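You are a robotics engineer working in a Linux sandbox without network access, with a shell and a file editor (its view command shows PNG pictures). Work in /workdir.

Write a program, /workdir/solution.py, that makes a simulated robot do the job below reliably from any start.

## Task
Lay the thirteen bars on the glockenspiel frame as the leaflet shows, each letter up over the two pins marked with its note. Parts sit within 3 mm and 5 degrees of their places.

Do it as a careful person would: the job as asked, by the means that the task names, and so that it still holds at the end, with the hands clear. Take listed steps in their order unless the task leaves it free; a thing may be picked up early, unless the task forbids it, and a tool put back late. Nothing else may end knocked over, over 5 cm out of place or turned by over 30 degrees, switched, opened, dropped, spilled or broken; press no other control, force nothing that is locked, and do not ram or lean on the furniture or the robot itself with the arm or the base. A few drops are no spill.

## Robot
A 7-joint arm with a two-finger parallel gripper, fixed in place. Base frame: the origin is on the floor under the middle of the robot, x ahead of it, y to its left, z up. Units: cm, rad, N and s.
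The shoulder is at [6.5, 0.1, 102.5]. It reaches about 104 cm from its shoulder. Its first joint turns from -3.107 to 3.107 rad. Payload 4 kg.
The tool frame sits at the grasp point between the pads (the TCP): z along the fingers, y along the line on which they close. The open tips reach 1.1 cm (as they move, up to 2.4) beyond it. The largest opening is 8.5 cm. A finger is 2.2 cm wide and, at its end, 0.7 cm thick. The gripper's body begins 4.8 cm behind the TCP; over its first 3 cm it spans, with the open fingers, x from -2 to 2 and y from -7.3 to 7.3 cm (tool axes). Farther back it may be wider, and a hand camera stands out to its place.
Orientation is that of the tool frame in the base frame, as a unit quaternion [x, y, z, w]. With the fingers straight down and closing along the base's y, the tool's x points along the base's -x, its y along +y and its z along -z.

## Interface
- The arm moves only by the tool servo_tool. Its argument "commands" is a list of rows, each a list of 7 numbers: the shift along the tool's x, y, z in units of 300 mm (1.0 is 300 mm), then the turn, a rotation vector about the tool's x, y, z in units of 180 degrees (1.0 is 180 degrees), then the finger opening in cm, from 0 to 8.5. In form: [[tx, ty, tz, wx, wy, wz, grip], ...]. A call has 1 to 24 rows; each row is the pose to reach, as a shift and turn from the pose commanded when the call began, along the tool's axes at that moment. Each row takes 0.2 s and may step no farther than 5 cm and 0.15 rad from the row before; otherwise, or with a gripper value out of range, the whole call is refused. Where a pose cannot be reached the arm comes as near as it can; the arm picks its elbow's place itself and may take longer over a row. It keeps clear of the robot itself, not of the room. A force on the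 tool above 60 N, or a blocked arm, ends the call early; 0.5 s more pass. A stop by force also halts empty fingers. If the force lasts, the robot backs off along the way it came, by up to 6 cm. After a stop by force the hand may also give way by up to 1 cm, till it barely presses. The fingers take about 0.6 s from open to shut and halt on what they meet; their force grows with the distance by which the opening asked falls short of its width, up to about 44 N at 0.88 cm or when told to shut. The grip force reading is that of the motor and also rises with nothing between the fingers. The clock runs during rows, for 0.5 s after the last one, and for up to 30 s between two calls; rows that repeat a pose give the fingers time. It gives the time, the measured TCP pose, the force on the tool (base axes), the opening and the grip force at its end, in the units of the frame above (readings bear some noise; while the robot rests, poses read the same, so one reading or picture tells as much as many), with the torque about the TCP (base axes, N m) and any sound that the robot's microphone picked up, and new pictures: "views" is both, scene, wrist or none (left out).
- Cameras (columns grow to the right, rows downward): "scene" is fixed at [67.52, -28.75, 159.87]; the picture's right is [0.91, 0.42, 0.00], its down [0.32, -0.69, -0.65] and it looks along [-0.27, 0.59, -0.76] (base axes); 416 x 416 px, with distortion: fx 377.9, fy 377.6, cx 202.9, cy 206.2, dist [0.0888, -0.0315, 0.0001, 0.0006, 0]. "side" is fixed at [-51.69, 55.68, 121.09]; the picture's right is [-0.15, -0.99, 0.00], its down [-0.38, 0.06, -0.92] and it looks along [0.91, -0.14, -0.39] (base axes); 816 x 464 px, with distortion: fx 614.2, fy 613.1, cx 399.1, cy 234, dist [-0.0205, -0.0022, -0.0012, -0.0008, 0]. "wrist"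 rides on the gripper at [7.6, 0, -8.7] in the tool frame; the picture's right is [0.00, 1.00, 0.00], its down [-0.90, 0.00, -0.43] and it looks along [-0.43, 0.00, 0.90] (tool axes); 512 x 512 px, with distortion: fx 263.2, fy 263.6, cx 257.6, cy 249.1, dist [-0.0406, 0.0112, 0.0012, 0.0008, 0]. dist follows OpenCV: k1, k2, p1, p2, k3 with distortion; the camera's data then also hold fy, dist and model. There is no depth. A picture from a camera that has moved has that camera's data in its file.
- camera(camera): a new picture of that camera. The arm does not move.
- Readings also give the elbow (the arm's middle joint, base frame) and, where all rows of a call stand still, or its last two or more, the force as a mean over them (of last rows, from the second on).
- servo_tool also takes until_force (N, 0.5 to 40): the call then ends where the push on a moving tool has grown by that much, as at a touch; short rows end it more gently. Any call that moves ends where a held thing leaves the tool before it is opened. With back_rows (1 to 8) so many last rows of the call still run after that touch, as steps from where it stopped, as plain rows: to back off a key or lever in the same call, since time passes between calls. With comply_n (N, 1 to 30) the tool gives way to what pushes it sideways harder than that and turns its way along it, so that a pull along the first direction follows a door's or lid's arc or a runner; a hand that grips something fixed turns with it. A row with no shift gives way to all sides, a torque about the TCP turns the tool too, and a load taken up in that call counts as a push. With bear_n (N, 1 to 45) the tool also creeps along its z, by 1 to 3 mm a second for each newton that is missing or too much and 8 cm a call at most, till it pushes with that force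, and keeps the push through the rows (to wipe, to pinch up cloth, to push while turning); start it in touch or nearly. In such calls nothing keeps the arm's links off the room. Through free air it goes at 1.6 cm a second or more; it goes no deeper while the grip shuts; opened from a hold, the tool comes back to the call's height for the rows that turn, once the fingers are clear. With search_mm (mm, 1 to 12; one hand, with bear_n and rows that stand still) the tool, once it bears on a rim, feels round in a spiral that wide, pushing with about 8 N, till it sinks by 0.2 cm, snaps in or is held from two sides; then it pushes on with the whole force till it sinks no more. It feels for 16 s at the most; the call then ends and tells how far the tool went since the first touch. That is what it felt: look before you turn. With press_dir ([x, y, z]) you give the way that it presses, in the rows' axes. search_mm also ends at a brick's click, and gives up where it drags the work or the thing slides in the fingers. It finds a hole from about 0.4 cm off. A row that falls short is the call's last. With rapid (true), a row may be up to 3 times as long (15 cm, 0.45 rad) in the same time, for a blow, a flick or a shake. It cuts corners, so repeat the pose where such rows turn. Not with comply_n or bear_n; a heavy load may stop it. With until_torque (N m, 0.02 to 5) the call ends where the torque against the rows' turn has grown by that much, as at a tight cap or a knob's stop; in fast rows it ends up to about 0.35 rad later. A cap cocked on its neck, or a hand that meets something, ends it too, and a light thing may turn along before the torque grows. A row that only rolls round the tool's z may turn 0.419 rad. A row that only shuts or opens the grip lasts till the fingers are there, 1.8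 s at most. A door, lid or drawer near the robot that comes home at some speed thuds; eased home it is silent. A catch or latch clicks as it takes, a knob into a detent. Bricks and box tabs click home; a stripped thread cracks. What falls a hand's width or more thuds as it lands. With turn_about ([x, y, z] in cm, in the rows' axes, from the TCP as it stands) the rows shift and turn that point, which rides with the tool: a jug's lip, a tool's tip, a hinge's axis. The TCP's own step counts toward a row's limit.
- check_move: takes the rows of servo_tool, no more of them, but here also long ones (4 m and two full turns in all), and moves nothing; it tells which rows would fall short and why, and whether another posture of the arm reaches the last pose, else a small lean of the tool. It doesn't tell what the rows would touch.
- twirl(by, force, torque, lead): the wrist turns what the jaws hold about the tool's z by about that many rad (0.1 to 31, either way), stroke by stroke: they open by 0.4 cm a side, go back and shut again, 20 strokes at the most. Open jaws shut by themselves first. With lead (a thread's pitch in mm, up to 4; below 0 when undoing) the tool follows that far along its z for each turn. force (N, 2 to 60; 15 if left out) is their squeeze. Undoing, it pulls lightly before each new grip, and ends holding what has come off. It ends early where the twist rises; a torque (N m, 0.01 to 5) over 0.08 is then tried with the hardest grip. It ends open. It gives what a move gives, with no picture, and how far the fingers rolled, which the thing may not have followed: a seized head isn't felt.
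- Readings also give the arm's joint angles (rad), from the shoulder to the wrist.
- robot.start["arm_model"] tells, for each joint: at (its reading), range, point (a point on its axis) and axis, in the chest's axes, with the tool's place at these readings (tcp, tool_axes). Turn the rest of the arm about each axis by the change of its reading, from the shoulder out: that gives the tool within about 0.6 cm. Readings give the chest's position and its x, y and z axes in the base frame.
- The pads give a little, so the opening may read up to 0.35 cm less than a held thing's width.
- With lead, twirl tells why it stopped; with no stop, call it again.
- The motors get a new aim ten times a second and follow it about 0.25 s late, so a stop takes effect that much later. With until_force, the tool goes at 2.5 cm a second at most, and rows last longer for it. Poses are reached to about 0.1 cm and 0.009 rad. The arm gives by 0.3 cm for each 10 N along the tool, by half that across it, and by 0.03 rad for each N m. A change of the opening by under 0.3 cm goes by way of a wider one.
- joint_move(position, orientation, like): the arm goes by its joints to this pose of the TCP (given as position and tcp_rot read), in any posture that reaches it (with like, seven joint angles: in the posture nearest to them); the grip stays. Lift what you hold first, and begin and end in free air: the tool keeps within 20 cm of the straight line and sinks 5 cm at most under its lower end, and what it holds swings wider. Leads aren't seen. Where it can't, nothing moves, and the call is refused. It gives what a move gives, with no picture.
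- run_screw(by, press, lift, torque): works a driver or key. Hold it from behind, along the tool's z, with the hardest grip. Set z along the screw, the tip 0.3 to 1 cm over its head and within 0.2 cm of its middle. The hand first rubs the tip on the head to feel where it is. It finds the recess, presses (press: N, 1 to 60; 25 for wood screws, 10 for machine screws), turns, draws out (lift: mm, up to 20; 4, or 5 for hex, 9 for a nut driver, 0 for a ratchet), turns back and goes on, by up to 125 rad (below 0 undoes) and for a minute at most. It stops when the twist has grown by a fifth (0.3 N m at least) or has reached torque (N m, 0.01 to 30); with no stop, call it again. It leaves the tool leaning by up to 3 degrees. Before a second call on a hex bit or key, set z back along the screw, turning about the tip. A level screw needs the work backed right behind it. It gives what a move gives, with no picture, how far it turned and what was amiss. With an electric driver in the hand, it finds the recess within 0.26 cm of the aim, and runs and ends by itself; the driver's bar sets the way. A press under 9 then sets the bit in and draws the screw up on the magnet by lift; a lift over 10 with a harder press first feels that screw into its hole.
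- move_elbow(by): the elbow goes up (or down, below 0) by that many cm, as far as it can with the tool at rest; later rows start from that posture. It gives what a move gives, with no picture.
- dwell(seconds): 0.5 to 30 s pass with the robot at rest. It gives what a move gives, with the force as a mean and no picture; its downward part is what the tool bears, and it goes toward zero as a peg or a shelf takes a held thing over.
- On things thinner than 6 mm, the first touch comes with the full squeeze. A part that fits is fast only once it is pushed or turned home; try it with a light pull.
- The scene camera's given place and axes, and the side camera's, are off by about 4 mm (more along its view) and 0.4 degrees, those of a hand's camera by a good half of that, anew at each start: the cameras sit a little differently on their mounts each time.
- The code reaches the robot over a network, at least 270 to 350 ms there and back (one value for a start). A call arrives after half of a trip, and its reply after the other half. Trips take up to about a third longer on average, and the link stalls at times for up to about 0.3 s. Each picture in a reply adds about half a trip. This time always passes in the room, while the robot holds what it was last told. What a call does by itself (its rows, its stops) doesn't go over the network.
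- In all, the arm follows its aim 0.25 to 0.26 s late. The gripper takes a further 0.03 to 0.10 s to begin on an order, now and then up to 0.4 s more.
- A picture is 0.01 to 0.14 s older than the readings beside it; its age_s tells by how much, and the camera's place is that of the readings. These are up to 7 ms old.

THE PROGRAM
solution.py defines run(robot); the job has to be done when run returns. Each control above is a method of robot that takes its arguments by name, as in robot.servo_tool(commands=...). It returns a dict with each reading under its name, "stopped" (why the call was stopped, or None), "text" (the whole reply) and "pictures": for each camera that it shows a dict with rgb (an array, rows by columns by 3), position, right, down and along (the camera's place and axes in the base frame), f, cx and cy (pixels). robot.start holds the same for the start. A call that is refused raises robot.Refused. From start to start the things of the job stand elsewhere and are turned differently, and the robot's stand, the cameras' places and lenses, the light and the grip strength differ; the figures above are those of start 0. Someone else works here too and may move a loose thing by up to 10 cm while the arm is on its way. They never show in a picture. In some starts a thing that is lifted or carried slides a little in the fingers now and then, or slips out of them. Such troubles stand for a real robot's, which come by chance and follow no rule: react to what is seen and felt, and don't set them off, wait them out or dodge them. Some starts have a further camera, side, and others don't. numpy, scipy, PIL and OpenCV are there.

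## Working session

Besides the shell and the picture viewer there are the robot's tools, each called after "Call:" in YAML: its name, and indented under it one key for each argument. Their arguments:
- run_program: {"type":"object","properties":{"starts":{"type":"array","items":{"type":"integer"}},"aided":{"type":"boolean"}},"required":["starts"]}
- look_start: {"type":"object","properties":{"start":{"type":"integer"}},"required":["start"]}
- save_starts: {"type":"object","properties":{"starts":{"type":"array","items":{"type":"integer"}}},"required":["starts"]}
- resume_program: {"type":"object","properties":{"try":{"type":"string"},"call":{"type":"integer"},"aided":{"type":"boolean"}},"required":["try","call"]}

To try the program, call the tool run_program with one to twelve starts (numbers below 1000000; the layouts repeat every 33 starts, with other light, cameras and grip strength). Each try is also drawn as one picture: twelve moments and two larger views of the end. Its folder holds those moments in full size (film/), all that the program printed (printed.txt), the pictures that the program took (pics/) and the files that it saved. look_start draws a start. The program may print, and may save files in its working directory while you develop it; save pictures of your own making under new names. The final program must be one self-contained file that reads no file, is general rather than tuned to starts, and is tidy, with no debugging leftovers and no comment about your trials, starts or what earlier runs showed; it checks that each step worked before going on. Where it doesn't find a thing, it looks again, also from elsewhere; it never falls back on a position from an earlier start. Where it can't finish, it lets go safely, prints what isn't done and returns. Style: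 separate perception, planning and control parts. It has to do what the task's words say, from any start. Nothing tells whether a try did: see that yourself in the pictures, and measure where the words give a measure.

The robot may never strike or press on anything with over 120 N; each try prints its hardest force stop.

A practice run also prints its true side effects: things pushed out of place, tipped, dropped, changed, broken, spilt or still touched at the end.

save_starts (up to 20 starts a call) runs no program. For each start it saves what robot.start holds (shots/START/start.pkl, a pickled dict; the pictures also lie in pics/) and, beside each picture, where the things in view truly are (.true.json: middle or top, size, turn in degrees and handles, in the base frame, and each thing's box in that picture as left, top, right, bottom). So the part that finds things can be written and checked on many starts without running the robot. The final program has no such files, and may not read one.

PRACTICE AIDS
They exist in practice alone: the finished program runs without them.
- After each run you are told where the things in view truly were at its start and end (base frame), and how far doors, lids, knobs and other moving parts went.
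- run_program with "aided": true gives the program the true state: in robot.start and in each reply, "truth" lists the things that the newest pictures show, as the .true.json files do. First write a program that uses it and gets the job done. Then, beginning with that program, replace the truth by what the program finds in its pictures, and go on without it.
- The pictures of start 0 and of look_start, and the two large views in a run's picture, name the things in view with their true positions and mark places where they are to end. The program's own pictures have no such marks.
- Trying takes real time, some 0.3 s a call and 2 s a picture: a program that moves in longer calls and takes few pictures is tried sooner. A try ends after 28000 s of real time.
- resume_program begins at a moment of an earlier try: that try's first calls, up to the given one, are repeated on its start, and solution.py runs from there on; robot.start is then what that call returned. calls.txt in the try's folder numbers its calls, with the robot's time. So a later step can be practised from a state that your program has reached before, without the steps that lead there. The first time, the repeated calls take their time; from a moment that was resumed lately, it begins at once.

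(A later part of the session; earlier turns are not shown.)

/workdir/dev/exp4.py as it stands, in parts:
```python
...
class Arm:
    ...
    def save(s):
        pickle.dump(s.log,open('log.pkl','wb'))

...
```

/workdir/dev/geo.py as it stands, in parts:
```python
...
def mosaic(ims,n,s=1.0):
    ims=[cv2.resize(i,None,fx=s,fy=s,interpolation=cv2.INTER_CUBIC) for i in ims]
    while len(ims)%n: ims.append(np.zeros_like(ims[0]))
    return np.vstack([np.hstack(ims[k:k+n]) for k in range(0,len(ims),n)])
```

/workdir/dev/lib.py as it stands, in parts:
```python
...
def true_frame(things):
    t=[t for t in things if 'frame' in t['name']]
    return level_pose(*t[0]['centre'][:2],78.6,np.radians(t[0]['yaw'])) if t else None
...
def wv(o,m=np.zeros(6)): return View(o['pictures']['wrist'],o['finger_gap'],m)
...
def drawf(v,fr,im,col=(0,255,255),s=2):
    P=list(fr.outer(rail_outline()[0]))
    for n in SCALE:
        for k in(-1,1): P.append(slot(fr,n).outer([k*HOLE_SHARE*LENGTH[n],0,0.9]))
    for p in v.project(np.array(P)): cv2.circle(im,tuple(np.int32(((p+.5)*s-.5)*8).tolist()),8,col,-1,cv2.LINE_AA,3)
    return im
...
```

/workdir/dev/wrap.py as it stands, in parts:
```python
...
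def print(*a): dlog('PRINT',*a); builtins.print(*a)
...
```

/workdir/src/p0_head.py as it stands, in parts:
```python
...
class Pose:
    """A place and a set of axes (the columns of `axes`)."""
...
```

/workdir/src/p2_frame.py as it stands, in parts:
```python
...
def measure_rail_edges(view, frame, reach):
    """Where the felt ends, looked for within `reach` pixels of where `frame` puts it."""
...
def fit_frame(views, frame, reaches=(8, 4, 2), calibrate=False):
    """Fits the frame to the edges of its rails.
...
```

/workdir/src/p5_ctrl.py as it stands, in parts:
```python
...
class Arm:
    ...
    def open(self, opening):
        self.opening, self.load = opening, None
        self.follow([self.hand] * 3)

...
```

Call:
run_program:
  starts: [5,6,7,10]
  aided: true

```text
start 5: the program ran to its end; ended at 857 s after 297 calls; force stops 0; side effects: none; picture: runs/012_start5/film.png
truly, at the start (base frame, cm): natural note bar middle [9.5, 58.5, 77.9], turned -54.0 degrees; sharp note bar middle [14.7, 52.4, 77.9], turned -53.0 degrees; natural note bar middle [69.8, 2.9, 77.9], turned -34.0 degrees; sharp note bar middle [54.0, 13.1, 77.9], turned -32.0 degrees; natural note bar middle [4.8, 65.1, 77.9], turned -54.0 degrees; natural note bar middle [58.2, 10.9, 77.9], turned -35.0 degrees; sharp note bar middle [19.5, 45.9, 77.9], turned -51.0 degrees; natural note bar middle [12.2, 55.6, 77.9], turned -50.0 degrees; sharp note bar middle [65.9, 5.6, 77.9], turned -37.0 degrees; natural note bar middle [50.1, 15.7, 77.9], turned -35.0 degrees; sharp note bar middle [7.3, 61.9, 77.9], turned -51.0 degrees; natural note bar middle [62.1, 8.2, 77.9], turned -32.0 degrees; natural note bar middle [17.0, 49.0, 77.9], turned -54.0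 degrees; drive pedal footswitch middle [60.7, 30.3, 80.6], slid to -0.0 (shut 0.0, open 0.2); glockenspiel frame middle [42.4, 42.4, 77.9], turned -45.0 degrees; drive gain knob middle [64.6, 36.6, 80.3], turned to 135.0 degrees (shut 0.0, open 270.0)
truly, at the end (base frame, cm): natural note bar middle [30.9, 45.8, 78.8], turned -45.0 degrees; sharp note bar middle [40.0, 52.9, 78.8], turned -45.0 degrees; natural note bar middle [33.1, 44.0, 78.8], turned -45.0 degrees; sharp note bar middle [41.8, 50.5, 78.8], turned -45.0 degrees; natural note bar middle [35.4, 42.2, 78.8], turned -45.0 degrees; natural note bar middle [37.5, 40.2, 78.8], turned -45.0 degrees; sharp note bar middle [45.6, 46.2, 78.8], turned -45.0 degrees; natural note bar middle [39.9, 38.3, 78.8], turned -45.0 degrees; sharp note bar middle [47.4, 43.9, 78.8], turned -45.0 degrees; natural note bar middle [42.0, 36.5, 78.8], turned -45.0 degrees; sharp note bar middle [49.3, 41.8, 78.8], turned -45.0 degrees; natural note bar middle [44.2, 34.7, 78.8], turned -45.0 degrees; natural note bar middle [46.3, 32.6, 78.8], turned -45.0 degrees; glockenspiel frame middle [42.2, 42.7, 77.9], turned -45.0 degrees; drive pedal footswitch middle [60.7, 30.3, 80.6], slid to -0.0 (shut 0.0, open 0.2); drive pedal middle [63.3, 32.9, 77.8], turned -45.0 degrees
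truly, parts that move: drive pedal footswitch slides from 0 (shut) to 2 (open) mm: -0 at the start, -0 to -0 on the way, -0 at the end; drive gain knob turns from 0 (shut) to 270 (open) degrees: 135 at the start, 135 to 135 on the way, 135 at the end; echo pedal footswitch slides from 0 (shut) to 2 (open) mm: -0 at the start, -0 to -0 on the way, -0 at the end; metronome switch turns from -12 (shut) to 12 (open) degrees: -12 at the start, -12 to -12 on the way, -12 at the end; tempo dial turns from 0 (shut) to 270 (open) degrees: 67.5 at the start, 67.5 to 67.5 on the way, 67.5 at the end
C#: the fingers did not close on a bar
C#: the frame is nowhere to be seen
C#: the frame is nowhere to be seen
G: the fingers did not close on a bar
All thirteen bars lie on their pins.

start 6: the program ran to its end; ended at 1078 s after 380 calls; force stops 0; side effects: none; picture: runs/012_start6/film.png
truly, at the start (base frame, cm): natural note bar middle [16.7, 68.4, 77.9], turned -57.0 degrees; sharp note bar middle [21.6, 62.0, 77.9], turned -56.0 degrees; natural note bar middle [71.2, 10.9, 77.9], turned -44.0 degrees; sharp note bar middle [57.5, 23.8, 77.9], turned -43.0 degrees; natural note bar middle [12.3, 75.2, 77.9], turned -57.0 degrees; natural note bar middle [61.3, 20.9, 77.9], turned -46.0 degrees; sharp note bar middle [26.0, 55.3, 77.9], turned -54.0 degrees; natural note bar middle [19.2, 65.3, 77.9], turned -53.0 degrees; sharp note bar middle [67.9, 14.2, 77.9], turned -47.0 degrees; natural note bar middle [54.2, 27.1, 77.9], turned -46.0 degrees; sharp note bar middle [14.6, 71.9, 77.9], turned -54.0 degrees; natural note bar middle [64.6, 17.5, 77.9], turned -43.0 degrees; natural note bar middle [23.6, 58.5, 77.9], turned -57.0 degrees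; bar rest middle [62.7, 19.0, 76.8], turned -45.0 degrees; drive pedal footswitch middle [67.8, 37.4, 80.6], slid to -0.0 (shut 0.0, open 0.2); glockenspiel frame middle [49.5, 49.5, 77.9], turned -45.0 degrees
truly, at the end (base frame, cm): natural note bar middle [38.1, 52.8, 78.8], turned -45.0 degrees; sharp note bar middle [47.1, 59.7, 78.8], turned -45.0 degrees; natural note bar middle [40.3, 50.9, 78.8], turned -45.0 degrees; sharp note bar middle [49.1, 57.4, 78.8], turned -46.0 degrees; natural note bar middle [42.6, 49.1, 78.8], turned -45.0 degrees; natural note bar middle [44.6, 47.1, 78.8], turned -45.0 degrees; sharp note bar middle [52.7, 53.1, 78.8], turned -45.0 degrees; natural note bar middle [46.8, 45.2, 78.8], turned -45.0 degrees; sharp note bar middle [54.6, 50.8, 78.8], turned -46.0 degrees; natural note bar middle [49.1, 43.4, 78.8], turned -45.0 degrees; sharp note bar middle [56.5, 48.6, 78.8], turned -45.0 degrees; natural note bar middle [51.3, 41.5, 78.8], turned -45.0 degrees; natural note bar middle [53.5, 39.4, 78.8], turned -47.0 degrees; glockenspiel frame middle [49.3, 49.6, 77.9], turned -45.0 degrees; drive pedal footswitch middle [67.8, 37.4, 80.6], slid to -0.0 (shut 0.0, open 0.2); drive pedal middle [70.4, 39.9, 77.8], turned -45.0 degrees
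truly, parts that move: drive pedal footswitch slides from 0 (shut) to 2 (open) mm: -0 at the start, -0 to -0 on the way, -0 at the end; drive gain knob turns from 0 (shut) to 270 (open) degrees: 135 at the start, 135 to 135 on the way, 135 at the end; echo pedal footswitch slides from 0 (shut) to 2 (open) mm: -0 at the start, -0 to -0 on the way, -0 at the end; metronome switch turns from -12 (shut) to 12 (open) degrees: -12 at the start, -12 to -12 on the way, -12 at the end; tempo dial turns from 0 (shut) to 270 (open) degrees: 67.5 at the start, 67.5 to 67.5 on the way, 67.5 at the end
C#: the bar does not go over its pins
C': the bar does not go over its pins
C': the bar does not go over its pins
C': the bar does not go over its pins
C': the bar does not go over its pins
C': the bar does not go over its pins
C': the bar does not go over its pins
C': the bar does not go over its pins
C': the bar does not go over its pins
All thirteen bars lie on their pins.

start 7: the program ran to its end; ended at 703 s after 301 calls; force stops 0; side effects: none; picture: runs/012_start7/film.png
truly, at the start (base frame, cm): natural note bar middle [23.6, 64.1, 77.9], turned -32.0 degrees; sharp note bar middle [30.7, 60.4, 77.9], turned -30.0 degrees; natural note bar middle [83.8, 8.7, 77.9], turned -34.0 degrees; sharp note bar middle [68.0, 19.0, 77.9], turned -33.0 degrees; natural note bar middle [16.7, 68.4, 77.9], turned -32.0 degrees; natural note bar middle [72.2, 16.8, 77.9], turned -36.0 degrees; sharp note bar middle [37.6, 56.2, 77.9], turned -29.0 degrees; natural note bar middle [27.2, 62.4, 77.9], turned -27.0 degrees; sharp note bar middle [79.9, 11.4, 77.9], turned -37.0 degrees; natural note bar middle [64.1, 21.6, 77.9], turned -35.0 degrees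; sharp note bar middle [20.2, 66.4, 77.9], turned -29.0 degrees; natural note bar middle [76.1, 14.1, 77.9], turned -33.0 degrees; natural note bar middle [34.1, 58.2, 77.9], turned -32.0 degrees; glockenspiel frame middle [60.1, 45.9, 77.9], turned -45.0 degrees; bar rest middle [27.2, 62.4, 76.8], turned -30.0 degrees
truly, at the end (base frame, cm): natural note bar middle [48.6, 49.4, 78.8], turned -45.0 degrees; sharp note bar middle [57.9, 56.2, 78.8], turned -46.0 degrees; natural note bar middle [50.8, 47.5, 78.8], turned -45.0 degrees; sharp note bar middle [59.6, 53.9, 78.8], turned -46.0 degrees; natural note bar middle [53.1, 45.6, 78.8], turned -45.0 degrees; natural note bar middle [55.2, 43.7, 78.8], turned -45.0 degrees; sharp note bar middle [63.3, 49.6, 78.8], turned -46.0 degrees; natural note bar middle [57.4, 41.8, 78.8], turned -45.0 degrees; sharp note bar middle [65.3, 47.3, 78.8], turned -46.0 degrees; natural note bar middle [59.6, 39.9, 78.8], turned -45.0 degrees; sharp note bar middle [67.1, 45.1, 78.8], turned -45.0 degrees; natural note bar middle [61.8, 38.0, 78.8], turned -46.0 degrees; natural note bar middle [64.0, 35.9, 78.8], turned -45.0 degrees; glockenspiel frame middle [59.9, 46.1, 77.9], turned -45.0 degrees; drive pedal footswitch middle [78.4, 33.9, 80.6], slid to -0.0 (shut 0.0, open 0.2); drive pedal middle [81.0, 36.4, 77.8], turned -45.0 degrees
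truly, parts that move: drive pedal footswitch slides from 0 (shut) to 2 (open) mm: -0 at the start, -0 to -0 on the way, -0 at the end; drive gain knob turns from 0 (shut) to 270 (open) degrees: 135 at the start, 135 to 135 on the way, 135 at the end; echo pedal footswitch slides from 0 (shut) to 2 (open) mm: -0 at the start, -0 to -0 on the way, -0 at the end; metronome switch turns from -12 (shut) to 12 (open) degrees: -12 at the start, -12 to -12 on the way, -12 at the end; tempo dial turns from 0 (shut) to 270 (open) degrees: 67.5 at the start, 67.5 to 67.5 on the way, 67.5 at the end
C#: the bar does not go over its pins
D: the bar does not go over its pins
E: the bar does not go over its pins
All thirteen bars lie on their pins.

start 10: the program ran to its end; ended at 425 s after 173 calls; force stops 0; side effects: none; picture: runs/012_start10/film.png
truly, at the start (base frame, cm): natural note bar middle [16.2, 67.9, 77.9], turned -60.0 degrees; sharp note bar middle [20.7, 61.2, 77.9], turned -59.0 degrees; natural note bar middle [77.8, 9.5, 77.9], turned -42.0 degrees; sharp note bar middle [63.7, 21.8, 77.9], turned -41.0 degrees; natural note bar middle [12.2, 74.9, 77.9], turned -60.0 degrees; natural note bar middle [67.5, 19.1, 77.9], turned -44.0 degrees; sharp note bar middle [24.7, 54.2, 77.9], turned -57.0 degrees; natural note bar middle [18.6, 64.6, 77.9], turned -56.0 degrees; sharp note bar middle [74.4, 12.7, 77.9], turned -45.0 degrees; natural note bar middle [60.2, 25.0, 77.9], turned -44.0 degrees; sharp note bar middle [14.3, 71.4, 77.9], turned -57.0 degrees; natural note bar middle [71.0, 15.9, 77.9], turned -41.0 degrees; natural note bar middle [22.6, 57.6, 77.9], turned -60.0 degrees; glockenspiel frame middle [49.5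, 49.5, 77.9], turned -45.0 degrees; drive pedal footswitch middle [67.8, 37.4, 80.6], slid to -0.0 (shut 0.0, open 0.2)
truly, at the end (base frame, cm): natural note bar middle [38.0, 52.7, 78.8], turned -45.0 degrees; sharp note bar middle [47.2, 59.7, 78.8], turned -45.0 degrees; natural note bar middle [40.3, 50.9, 78.8], turned -45.0 degrees; sharp note bar middle [49.2, 57.4, 78.8], turned -45.0 degrees; natural note bar middle [42.6, 49.1, 78.8], turned -45.0 degrees; natural note bar middle [44.8, 47.2, 78.8], turned -45.0 degrees; sharp note bar middle [52.8, 53.1, 78.8], turned -45.0 degrees; natural note bar middle [47.0, 45.3, 78.8], turned -45.0 degrees; sharp note bar middle [54.7, 50.9, 78.8], turned -45.0 degrees; natural note bar middle [49.3, 43.4, 78.8], turned -45.0 degrees; sharp note bar middle [56.6, 48.5, 78.8], turned -44.0 degrees; natural note bar middle [51.4, 41.6, 78.8], turned -45.0 degrees; natural note bar middle [53.6, 39.4, 78.8], turned -46.0 degrees; glockenspiel frame middle [49.4, 49.6, 77.9], turned -45.0 degrees; drive pedal footswitch middle [67.8, 37.4, 80.6], slid to -0.0 (shut 0.0, open 0.2); drive pedal middle [70.4, 39.9, 77.8], turned -45.0 degrees
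truly, parts that move: drive pedal footswitch slides from 0 (shut) to 2 (open) mm: -0 at the start, -0 to -0 on the way, -0 at the end; drive gain knob turns from 0 (shut) to 270 (open) degrees: 135 at the start, 135 to 135 on the way, 135 at the end; echo pedal footswitch slides from 0 (shut) to 2 (open) mm: -0 at the start, -0 to -0 on the way, -0 at the end; metronome switch turns from -12 (shut) to 12 (open) degrees: -12 at the start, -12 to -12 on the way, -12 at the end; tempo dial turns from 0 (shut) to 270 (open) degrees: 67.5 at the start, 67.5 to 67.5 on the way, 67.5 at the end
CRASH
```

```bash
cd /workdir; tail -14 runs/012_start10/log.txt | cut -c1-170; sed -n '20,60p' runs/012_start5/log.txt | grep -v "^        "| cut -c1-170; echo; sed -n '22,50p' runs/012_start6/log.txt | cut -c1-170
```

```text
    ~~~~~~~~~~~^^
  File "solution.py", line 1114, in review
    self.check_seats([note for note in laid if np.copysign(1, COLUMN[note]) == side],
    ~~~~~~~~~~~~~~~~^^^^^^^^^^^^^^^^^^^^^^^^^^^^^^^^^^^^^^^^^^^^^^^^^^^^^^^^^^^^^^^^^
                     self.planner.viewpoint(self.frame.outer([5 * side, -1, 0]), self.ahead, 11))
                     ^^^^^^^^^^^^^^^^^^^^^^^^^^^^^^^^^^^^^^^^^^^^^^^^^^^^^^^^^^^^^^^^^^^^^^^^^^^^
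  File "solution.py", line 1030, in check_seats
    self.refind_frame()
    ~~~~~~~~~~~~~~~~~^^
  File "solution.py", line 917, in refind_frame
    raise Setback("the frame is nowhere to be seen")
<run_path>.Setback: the frame is nowhere to be seen

cpu 51.535310742
#11 plan_grasp C# -> G(P[14.66 52.37 77.  ] [  37.7    0.  -179.1] op3.2 sp1.00 True) t=56
#12 follow_bar C# -> C# [14.62 52.33 78.01] h37 up1.00 o0.60 l0.92 | err [-0.08 -0.07  0.11] 0 tilt 0 t=69
#14 feel -> 0.04 t=73
#16 pick C# -> P[-0.    0.05 -0.96] [   0.2    1.8 -179.9] t=76
#17 follow_bar C# -> C# [40.17 52.62 81.08] h45 up1.00 o0.66 l0.88 | err [-0.13 -0.08 -0.02] -0 tilt 1 t=80
#17 fit_frame -> P[42.48 42.4  78.53] [-44.9   0.    0. ] [] 0.94 t=80
#19 feel -> 0.05 t=83
#21 place C# -> None t=86
#22 fit_frame -> P[42.45 42.42 78.53] [-45.   0.   0.] [] 0.99 t=88
#22 follow_bar C# -> C# [40.28 52.49 78.64] h45 up1.00 o0.57 l0.93 | err [-0.02 -0.01 -0.16] 0 tilt 0 t=88
#22 plan_grasp D# -> G(P[53.97 13.04 77.19] [  58.2    0.  -179.7] op3.2 sp1.00 True) t=88
#23 follow_bar D# -> D# [53.96 13.07 78.19] h58 up1.00 o0.52 l0.87 | err [-0.04 -0.03  0.29] -0 tilt 0 t=92
#25 feel -> 0.18 t=96
#27 pick D# -> P[ 0.05  0.15 -0.94] [  -0.4   -0.2 -180. ] t=99
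#28 follow_bar D# -> D# [41.98 50.23 81.01] h45 up1.00 o0.61 l0.84 | err [-0.02  0.03  0.11] 1 tilt 1 t=104
#28 fit_frame -> P[42.48 42.39 78.53] [-44.9   0.    0. ] [] 0.96 t=104
#30 feel -> 0.16 t=107
#32 place D# -> None t=110
#33 fit_frame -> P[42.46 42.52 78.53] [-44.9   0.    0. ] [] 0.93 t=111
#33 follow_bar D# -> D# [41.96 50.4  78.71] h45 up1.00 o0.61 l0.88 | err [ 0.06  0.1  -0.09] -0 tilt 0 t=111
#33 plan_grasp F# -> G(P[19.42 45.79 76.85] [  39.5    0.  -179.5] op3.2 sp1.00 True) t=111
#34 follow_bar F# -> F# [19.34 45.77 77.86] h39 up1.00 o0.57 l0.82 | err [-0.16 -0.13 -0.04] -0 tilt 0 t=115
#36 feel -> 0.13 t=119
#38 pick F# -> P[-0.02  0.12 -0.86] [ -0.4   1.  179.8] t=122
#39 follow_bar F# -> F# [45.87 46.18 81.54] h44 up1.00 o0.65 l0.74 | err [-0.03 -0.02  0.14] 0 tilt 1 t=125
#39 fit_frame -> P[42.43 42.49 78.53] [-45.   0.   0.] [] 0.86 t=125
#41 feel -> 0.06 t=129
#43 place F# -> None t=132
#44 fit_frame -> P[42.37 42.51 78.53] [-45.   0.   0.] [] 0.98 t=133
#44 follow_bar F# -> F# [45.78 45.99 78.68] h46 up1.00 o0.63 l0.81 | err [-0.02 -0.01 -0.12] -0 tilt 0 t=133
#44 plan_grasp G# -> G(P[65.84  5.62 77.07] [  52.7    0.  -176.4] op3.2 sp1.00 True) t=133
#45 follow_bar G# -> G# [65.93  5.63 78.05] h53 up1.00 o0.55 l0.90 | err [0.03 0.03 0.15] -0 tilt 0 t=138
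#47 feel -> 0.18 t=142
#49 pick G# -> P[ 0.02 -0.14 -1.11] [ -0.1  -1.9 179.9] t=146
#50 follow_bar G# -> G# [47.83 43.58 80.91] h45 up1.00 o0.57 l0.81 | err [ 0.03 -0.02  0.11] -0 tilt 4 t=150
#50 fit_frame -> P[42.38 42.56 78.53] [-45.2   0.    0. ] [] 1.00 t=150
#53 feel -> 0.05 t=154
#55 place G# -> None t=157
#56 fit_frame -> P[42.36 42.58 78.53] [-44.9   0.    0. ] [] 0.98 t=158
#56 follow_bar G# -> G# [47.57 43.73 78.83] h45 up1.00 o0.61 l0.88 | err [-0.03  0.03  0.03] -0 tilt 0 t=158

#12 plan_grasp C# -> G(P[21.51 62.02 77.12] [  34.2   -6.  -175.5] op3.2 sp0.94 True) t=56
#13 follow_bar C# -> C# [21.54 61.97 77.98] h34 up1.00 o0.49 l0.85 | err [-0.06 -0.03  0.08] 0 tilt 0 t=69
#15 feel -> 0.09 t=73
#17 pick C# -> P[ 0.12  0.02 -0.78] [   0.2   -4.7 -180. ] t=76
#18 follow_bar C# -> C# [47.37 59.57 81.44] h45 up1.00 o0.58 l0.89 | err [ 0.07 -0.03  0.04] 0 tilt 2 t=80
#18 fit_frame -> P[49.87 49.07 78.52] [-44.9   0.    0. ] [] 0.89 t=80
   #20 lay/place/feel STOP stopped in row 4: the force on the tool changed by as much a [47.37 58.98 81.9 ] [-0.6, 0.3, 0.9] 2.02
#20 feel -> 0.85 t=84
#22 follow_bar C# -> C# [47.67 59.21 81.22] h44 up1.00 o0.59 l0.91 | err [-0.03  0.01  0.12] 0 tilt 2 t=86
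#22 fit_frame -> P[49.79 49.15 78.52] [-44.9   0.    0. ] [] 0.86 t=86
   #25 lay/place/feel STOP stopped in row 4: the force on the tool changed by as much a [47.39 59.09 81.86] [0.8, 0.0, 0.0] 2.02
#25 feel -> 0.81 t=91
#27 follow_bar C# -> C# [47.54 59.2  81.11] h45 up1.00 o0.59 l0.90 | err [-0.06 -0.   -0.09] -0 tilt 2 t=93
#27 fit_frame -> P[49.84 49.14 78.52] [-44.9   0.    0. ] [] 0.85 t=93
   #29 lay/place/feel STOP stopped in row 5: the force on the tool changed by as much a [47.38 59.01 81.9 ] [-0.2, 0.3, 0.3] 2.02
#29 feel -> 0.83 t=97
#31 follow_bar C# -> C# [47.57 59.22 81.32] h45 up1.00 o0.56 l0.91 | err [-0.03  0.02 -0.08] 0 tilt 2 t=100
#31 fit_frame -> P[49.9  49.07 78.52] [-44.9   0.    0. ] [] 0.84 t=100
   #33 lay/place/feel STOP stopped in row 5: the force on the tool changed by as much a [47.46 58.93 81.91] [-0.4, 0.3, 0.3] 2.02
#33 feel -> 0.84 t=103
#35 follow_bar C# -> C# [47.61 59.21 81.4 ] h45 up1.00 o0.57 l0.91 | err [ 0.01  0.01 -0.  ] -0 tilt 2 t=106
#35 fit_frame -> P[49.81 49.17 78.52] [-44.9   0.    0. ] [] 0.85 t=106
   #37 lay/place/feel STOP stopped in row 3: the force on the tool changed by as much a [47.35 59.   81.87] [-0.2, 0.2, 0.0] 2.02
#37 feel -> 0.81 t=109
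#38 place FAILED the bar does not go over its pins
PRINT C#: the bar does not go over its pins
#40 feel -> 0.13 t=117
#42 set_down -> None t=120
#45 find_bars -> 
```

```bash
cd /workdir; grep -v "^        " runs/012_start5/log.txt | sed -n '/review\|t=3[5-9][0-9]/,$p' | grep -n "fit_frame\|FAILED\|search_frame\|None t" | tail -n +8 | head -30 | cut -c1-150;  grep -B3 -A3 "did not close" runs/012_start5/log.txt | cut -c1-150 | head -30; echo; grep "fit_frame\|search_fr" runs/012_start10/log.txt | tail -12 | cut -c1-150; head -8 runs/012_start6/log.txt | tail -3|cut -c1-150; grep -m40 "fit_frame" runs/012_start6/log.txt | awk '{print $1,$4,$5,$7,$(NF-1)}' | tr '\n' ';'
```

```text
27:#151 place G -> None t=413
28:#152 fit_frame -> P[42.24 42.69 78.53] [-45.   0.   0.] [] 0.72 t=415
35:#158 fit_frame -> P[42.28 42.66 78.53] [-45.1   0.    0. ] [] 0.78 t=429
37:#162 place A -> None t=435
38:#163 fit_frame -> P[42.21 42.68 78.53] [-45.   0.   0.] [] 0.66 t=436
45:#169 fit_frame -> P[42.26 42.69 78.53] [-45.1   0.    0. ] [] 0.85 t=451
47:#174 place B -> None t=458
48:#175 fit_frame -> P[42.19 42.71 78.53] [-45.1   0.    0. ] [] 0.70 t=460
55:#181 fit_frame -> P[42.19 42.72 78.53] [-45.1   0.    0. ] [] 0.48 t=475
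56:#182 search_frame -> P[42.19 42.71 78.53] [-45.   0.   0.] 0.27 t=478
57:#182 fit_frame -> P[42.17 42.7  78.53] [-45.   0.   0.] [] 0.71 t=478
59:#183 fit_frame -> P[42.21 42.73 78.53] [-45.2   0.    0. ] [] 0.55 t=481
61:#187 place C' -> None t=487
62:#188 fit_frame -> P[42.19 42.71 78.53] [-45.1   0.    0. ] [] 0.60 t=489
64:#189 fit_frame -> P[42.22 42.67 78.53] [-44.9   0.    0. ] [] 1.80 t=492
69:#190 fit_frame -> P[42.13 42.77 78.53] [-45.   0.   0.] [] 1.43 t=494
84:#201 set_down -> None t=521
93:#216 fit_frame -> P[42.32 42.55 78.53] [-44.9   0.    0. ] [] 0.77 t=621
96:#220 place C# -> None t=628
97:#221 fit_frame -> P[42.57 42.32 78.53] [-44.9   0.    0. ] [] 1.07 t=630
104:#228 pick FAILED the fingers did not close on a bar
113:#239 fit_frame -> P[42.09 42.75 78.53] [-45.3   0.    0. ] [] 1.03 t=694
114:#240 search_frame -> P[42.24 42.65 78.53] [-45.   0.   0.] 0.24 t=697
115:#240 fit_frame -> P[42.13 42.73 78.53] [-45.   0.   0.] [] 0.40 t=697
116:#241 search_frame -> P[42.24 42.65 78.53] [-45.   0.   0.] 0.24 t=699
117:#241 fit_frame -> P[42.16 42.77 78.53] [-44.8   0.    0. ] [] 0.36 t=699
118:#242 search_frame -> P[42.24 42.65 78.53] [-45.   0.   0.] 0.26 t=703
119:#242 fit_frame -> P[42.12 42.8  78.53] [-45.   0.   0.] [] 0.38 t=703
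120:#242 place FAILED the frame is nowhere to be seen
123:#246 set_down -> None t=712
#225 follow_bar C# -> C# [40.   52.66 79.03] h45 up0.99 o0.60 l0.88 | err [-0.   -0.04  0.23] -0 tilt 0 t=654
   #227 lay/pick/feel STOP stopped in row 7: the force on the tool changed by as much a [40.08 52.42 81.15] [-0.8, 0.2, 1.3] 2.42
#227 feel -> 0.74 t=658
#228 pick FAILED the fingers did not close on a bar
PRINT C#: the fingers did not close on a bar
#233 find_bars -> 
        D [33.06 44.06 78.88] h45 up1.00 o0.80 l0.93 | err [-0.04 -0.04  0.08] 0 tilt 0
        A [41.91 36.4  78.74] h44 up1.00 o0.80 l0.89 | err [ 0.01 -0.1  -0.06] -1 tilt 0
--
#287 follow_bar G -> G [39.71 38.36 78.87] h45 up0.99 o0.74 l0.88 | err [ 0.01 -0.04  0.07] 0 tilt 0 t=819
   #289 lay/pick/feel STOP stopped in row 7: the force on the tool changed by as much a [39.56 38.35 81.26] [0.1, -0.3, 0.3] 2.49
#289 feel -> 1.01 t=823
#290 pick FAILED the fingers did not close on a bar
PRINT G: the fingers did not close on a bar
#295 find_bars -> 
        G [39.9  38.26 78.94] h45 up1.00 o0.78 l0.87 | err [ 0.   -0.04  0.14] 0 tilt 0
        A [41.97 36.5  78.85] h45 up1.00 o0.77 l0.90 | err [-0.03  0.    0.05] 0 tilt 0

#162 search_frame -> P[49.52 49.66 78.57] [-45.   0.   0.] 0.25 t=399
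#162 fit_frame -> P[49.5  49.68 78.57] [-45.2   0.    0. ] [] 1.11 t=399
#163 fit_frame -> P[49.54 49.67 78.57] [-45.4   0.    0. ] [] 0.84 t=402
#168 fit_frame -> P[49.64 49.67 78.57] [-45.4   0.    0. ] [] 0.65 t=411
#169 fit_frame -> P[49.91 49.25 78.57] [-45.1   0.    0. ] [] 0.76 t=414
#170 fit_frame -> P[49.43 49.8  78.57] [-45.4   0.    0. ] [] 0.31 t=417
#171 search_frame -> P[49.58 49.58 78.57] [-45.   0.   0.] 0.20 t=419
#171 fit_frame -> P[49.48 49.64 78.57] [-45.3   0.    0. ] [] 0.49 t=419
#172 search_frame -> P[49.24 49.91 78.57] [-45.   0.   0.] 0.20 t=421
#172 fit_frame -> P[49.5  49.6  78.57] [-45.2   0.    0. ] [] 0.38 t=421
#173 search_frame -> P[49.58 49.58 78.57] [-45.   0.   0.] 0.23 t=424
#173 fit_frame -> P[49.52 49.67 78.57] [-45.3   0.    0. ] [] 0.35 t=424
#6 fit_frame -> P[49.55 49.51 78.52] [-45.1   0.    0. ] [-0.   -0.37  0.08 -0.    0.    0.01] 0.92 t=26
#9 find_bars -> 
        F [61.23 20.88 77.97] h44 up1.00 o0.76 l0.89 | err [-0.07 -0.02  0.07] 0 tilt 0
#2 P[49.34 49.46 ] 0.90;#6 P[49.55 49.51 [-45.1 0.92;#18 P[49.87 49.07 [-44.9 0.89;#22 P[49.79 49.15 [-44.9 0.86;#27 P[49.84 49.14 [-44.9 0.85;#31 P[49.9 49.07 [-44.9 0.84;#35 P[49.81 49.17 [-44.9 0.85;#51 P[49.59 49.45 [-45. 0.96;#56 P[49.54 49.43 [-45.1 0.97;#62 P[49.59 49.44 [-45.3 0.81;#68 P[49.58 49.52 [-45.1 0.82;#74 P[49.51 49.54 [-45.2 0.79;#79 P[49.47 49.53 [-45.1 0.87;#85 P[49.55 49.63 [-45.1 0.98;#90 P[49.49 49.56 [-45.1 1.01;#96 P[49.38 49.66 [-45.4 0.82;#100 P[49.49 49.66 [-45.1 1.00;#105 P[49.44 49.6 [-45.1 1.04;#111 P[49.47 49.55 [-45.3 0.63;#116 P[49.54 49.55 [-45. 0.75;#122 P[49.55 49.5 [-45.2 0.59;#127 P[49.56 49.49 [-45.1 0.76;#133 P[49.55 49.49 [-45.2 0.62;#138 P[49.5 49.51 [-45.1 0.66;#144 P[49.54 49.51 [-45.1 0.61;#149 P[49.5 49.56 [-45.2 0.59;#155 P[49.49 49.57 [-45.3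 0.65;#161 P[49.46 49.59 [-45.3 0.63;#167 P[49.53 49.58 [-45.3 0.71;#172 P[49.53 49.68 [-45.4 0.57;#178 P[49.45 49.65 [-45.3 0.73;#182 P[49.46 49.65 [-45.3 0.76;#189 P[49.42 49.64 [-45.3 0.67;#195 P[49.43 49.65 [-45.1 0.44;#196 P[49.4 49.64 [-45.1 1.11;#197 P[49.49 49.66 [-45.3 0.48;#198 P[49.42 49.62 [-45.1 1.23;#199 P[49.46 49.66 [-45.3 0.47;#200 P[49.41 49.64 [-45.1 1.13;#201 P[49.45 49.64 [-45.3 0.46;
```

```bash
cd /workdir; cat > dev/t10.py <<'E'
exec(open('/workdir/dev/lib.py').read())
ims=[]
def show(f,k,n=None):
    L=pickle.load(open(f'runs/{f}/log.pkl','rb'))
    for k in k:
        o=L[k]; v=wv(o,o['mount']); fr=Pose(*o['frame']); f2,_,a=fit_frame([v],fr)
        im=cv2.resize(np.uint8(255*(v.rgb/255)**.7),None,fx=1.5,fy=1.5,interpolation=cv2.INTER_CUBIC)
        drawf(v,f2,im,s=1.5); i,px,ac=measure_rail_edges(v,f2,2)
        for p in px: cv2.circle(im,tuple(np.int32((p+.5)*1.5-.5).tolist()),2,(255,255,0),-1)
        print(k,o['tag'],f2.at,true_frame(o['truth']).at,a); ims.append(im[:660])
    return L
L=show('012_start6',[18,35]); L=pickle.load(open('runs/012_start10/log.pkl','rb')); K=[i for i,o in enumerate(L) if o.get('pictures')][-5:-3]; show('012_start10',K)
save('a.png',mosaic(ims,2))
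E
python dev/t10.py
```

```text
18 lay/place/look_from [49.547 49.448 78.516] [49.5 49.5 78.6] 0.6197183098591549
35 lay/place/look_from [49.586 49.428 78.516] [49.5 49.5 78.6] 0.656934306569343
169 review/check_seats/look_from [49.51  49.672 78.566] [49.4 49.6 78.6] 0.2648809523809524
170 review/check_seats/look_from [49.491 49.749 78.566] [49.4 49.6 78.6] 0.25892857142857145
```

View /workdir/dev/a.png

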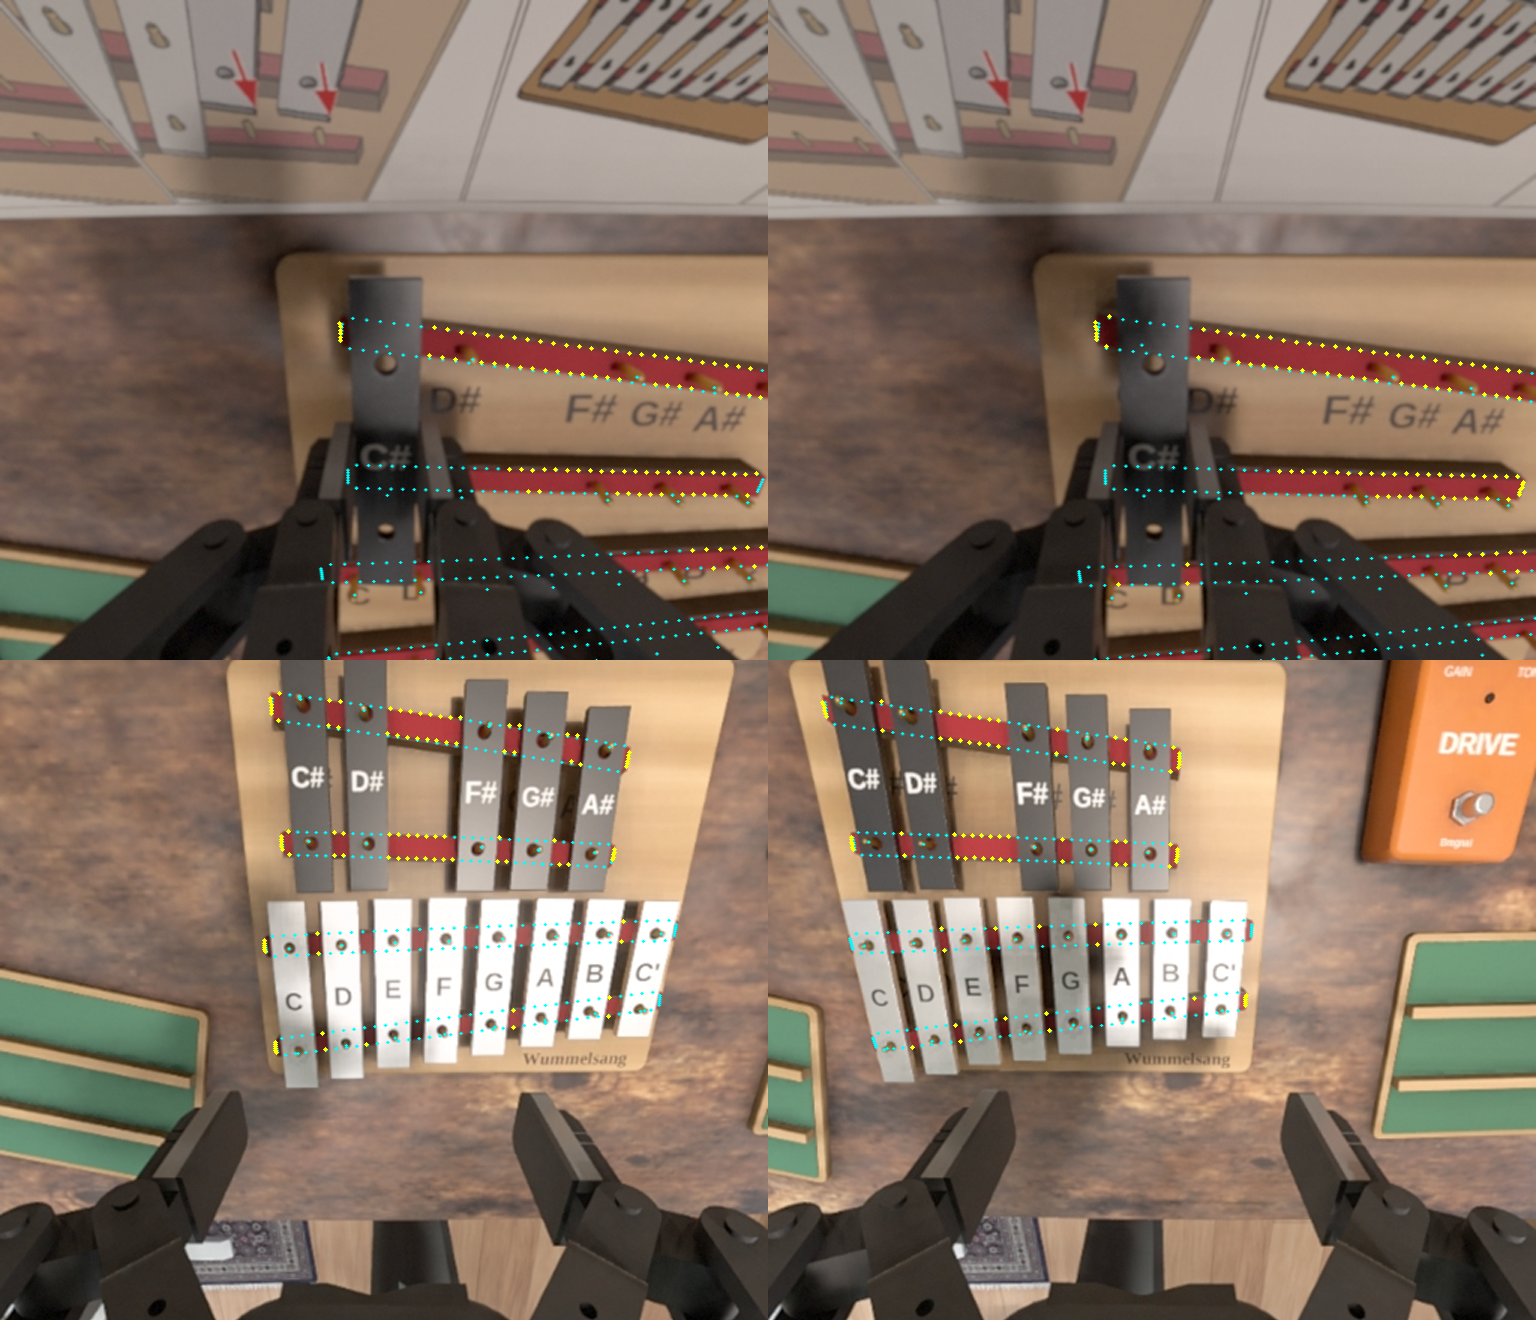

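```bash
cd /workdir; cat > dev/t11.py <<'E'
exec(open('/workdir/dev/lib.py').read())
ims=[]
for f,ks in (('012_start6',[18,116,195]),('012_start10',[169]),('012_start7',[18]),('012_start5',[181])):
    L=pickle.load(open(f'runs/{f}/log.pkl','rb'))
    for k in ks:
        while not L[k].get('pictures'): k+=1
        v=wv(L[k]); l=np.log(v.rgb+8); m=l[...,0]-2*l[...,1]+l[...,2]
        ims+=[np.dstack([np.uint8(np.clip((m+.6)*120,0,255))]*3)[:440]]
save('a.png',mosaic(ims,3))
E
python dev/t11.py
```

```text
(no output)
```

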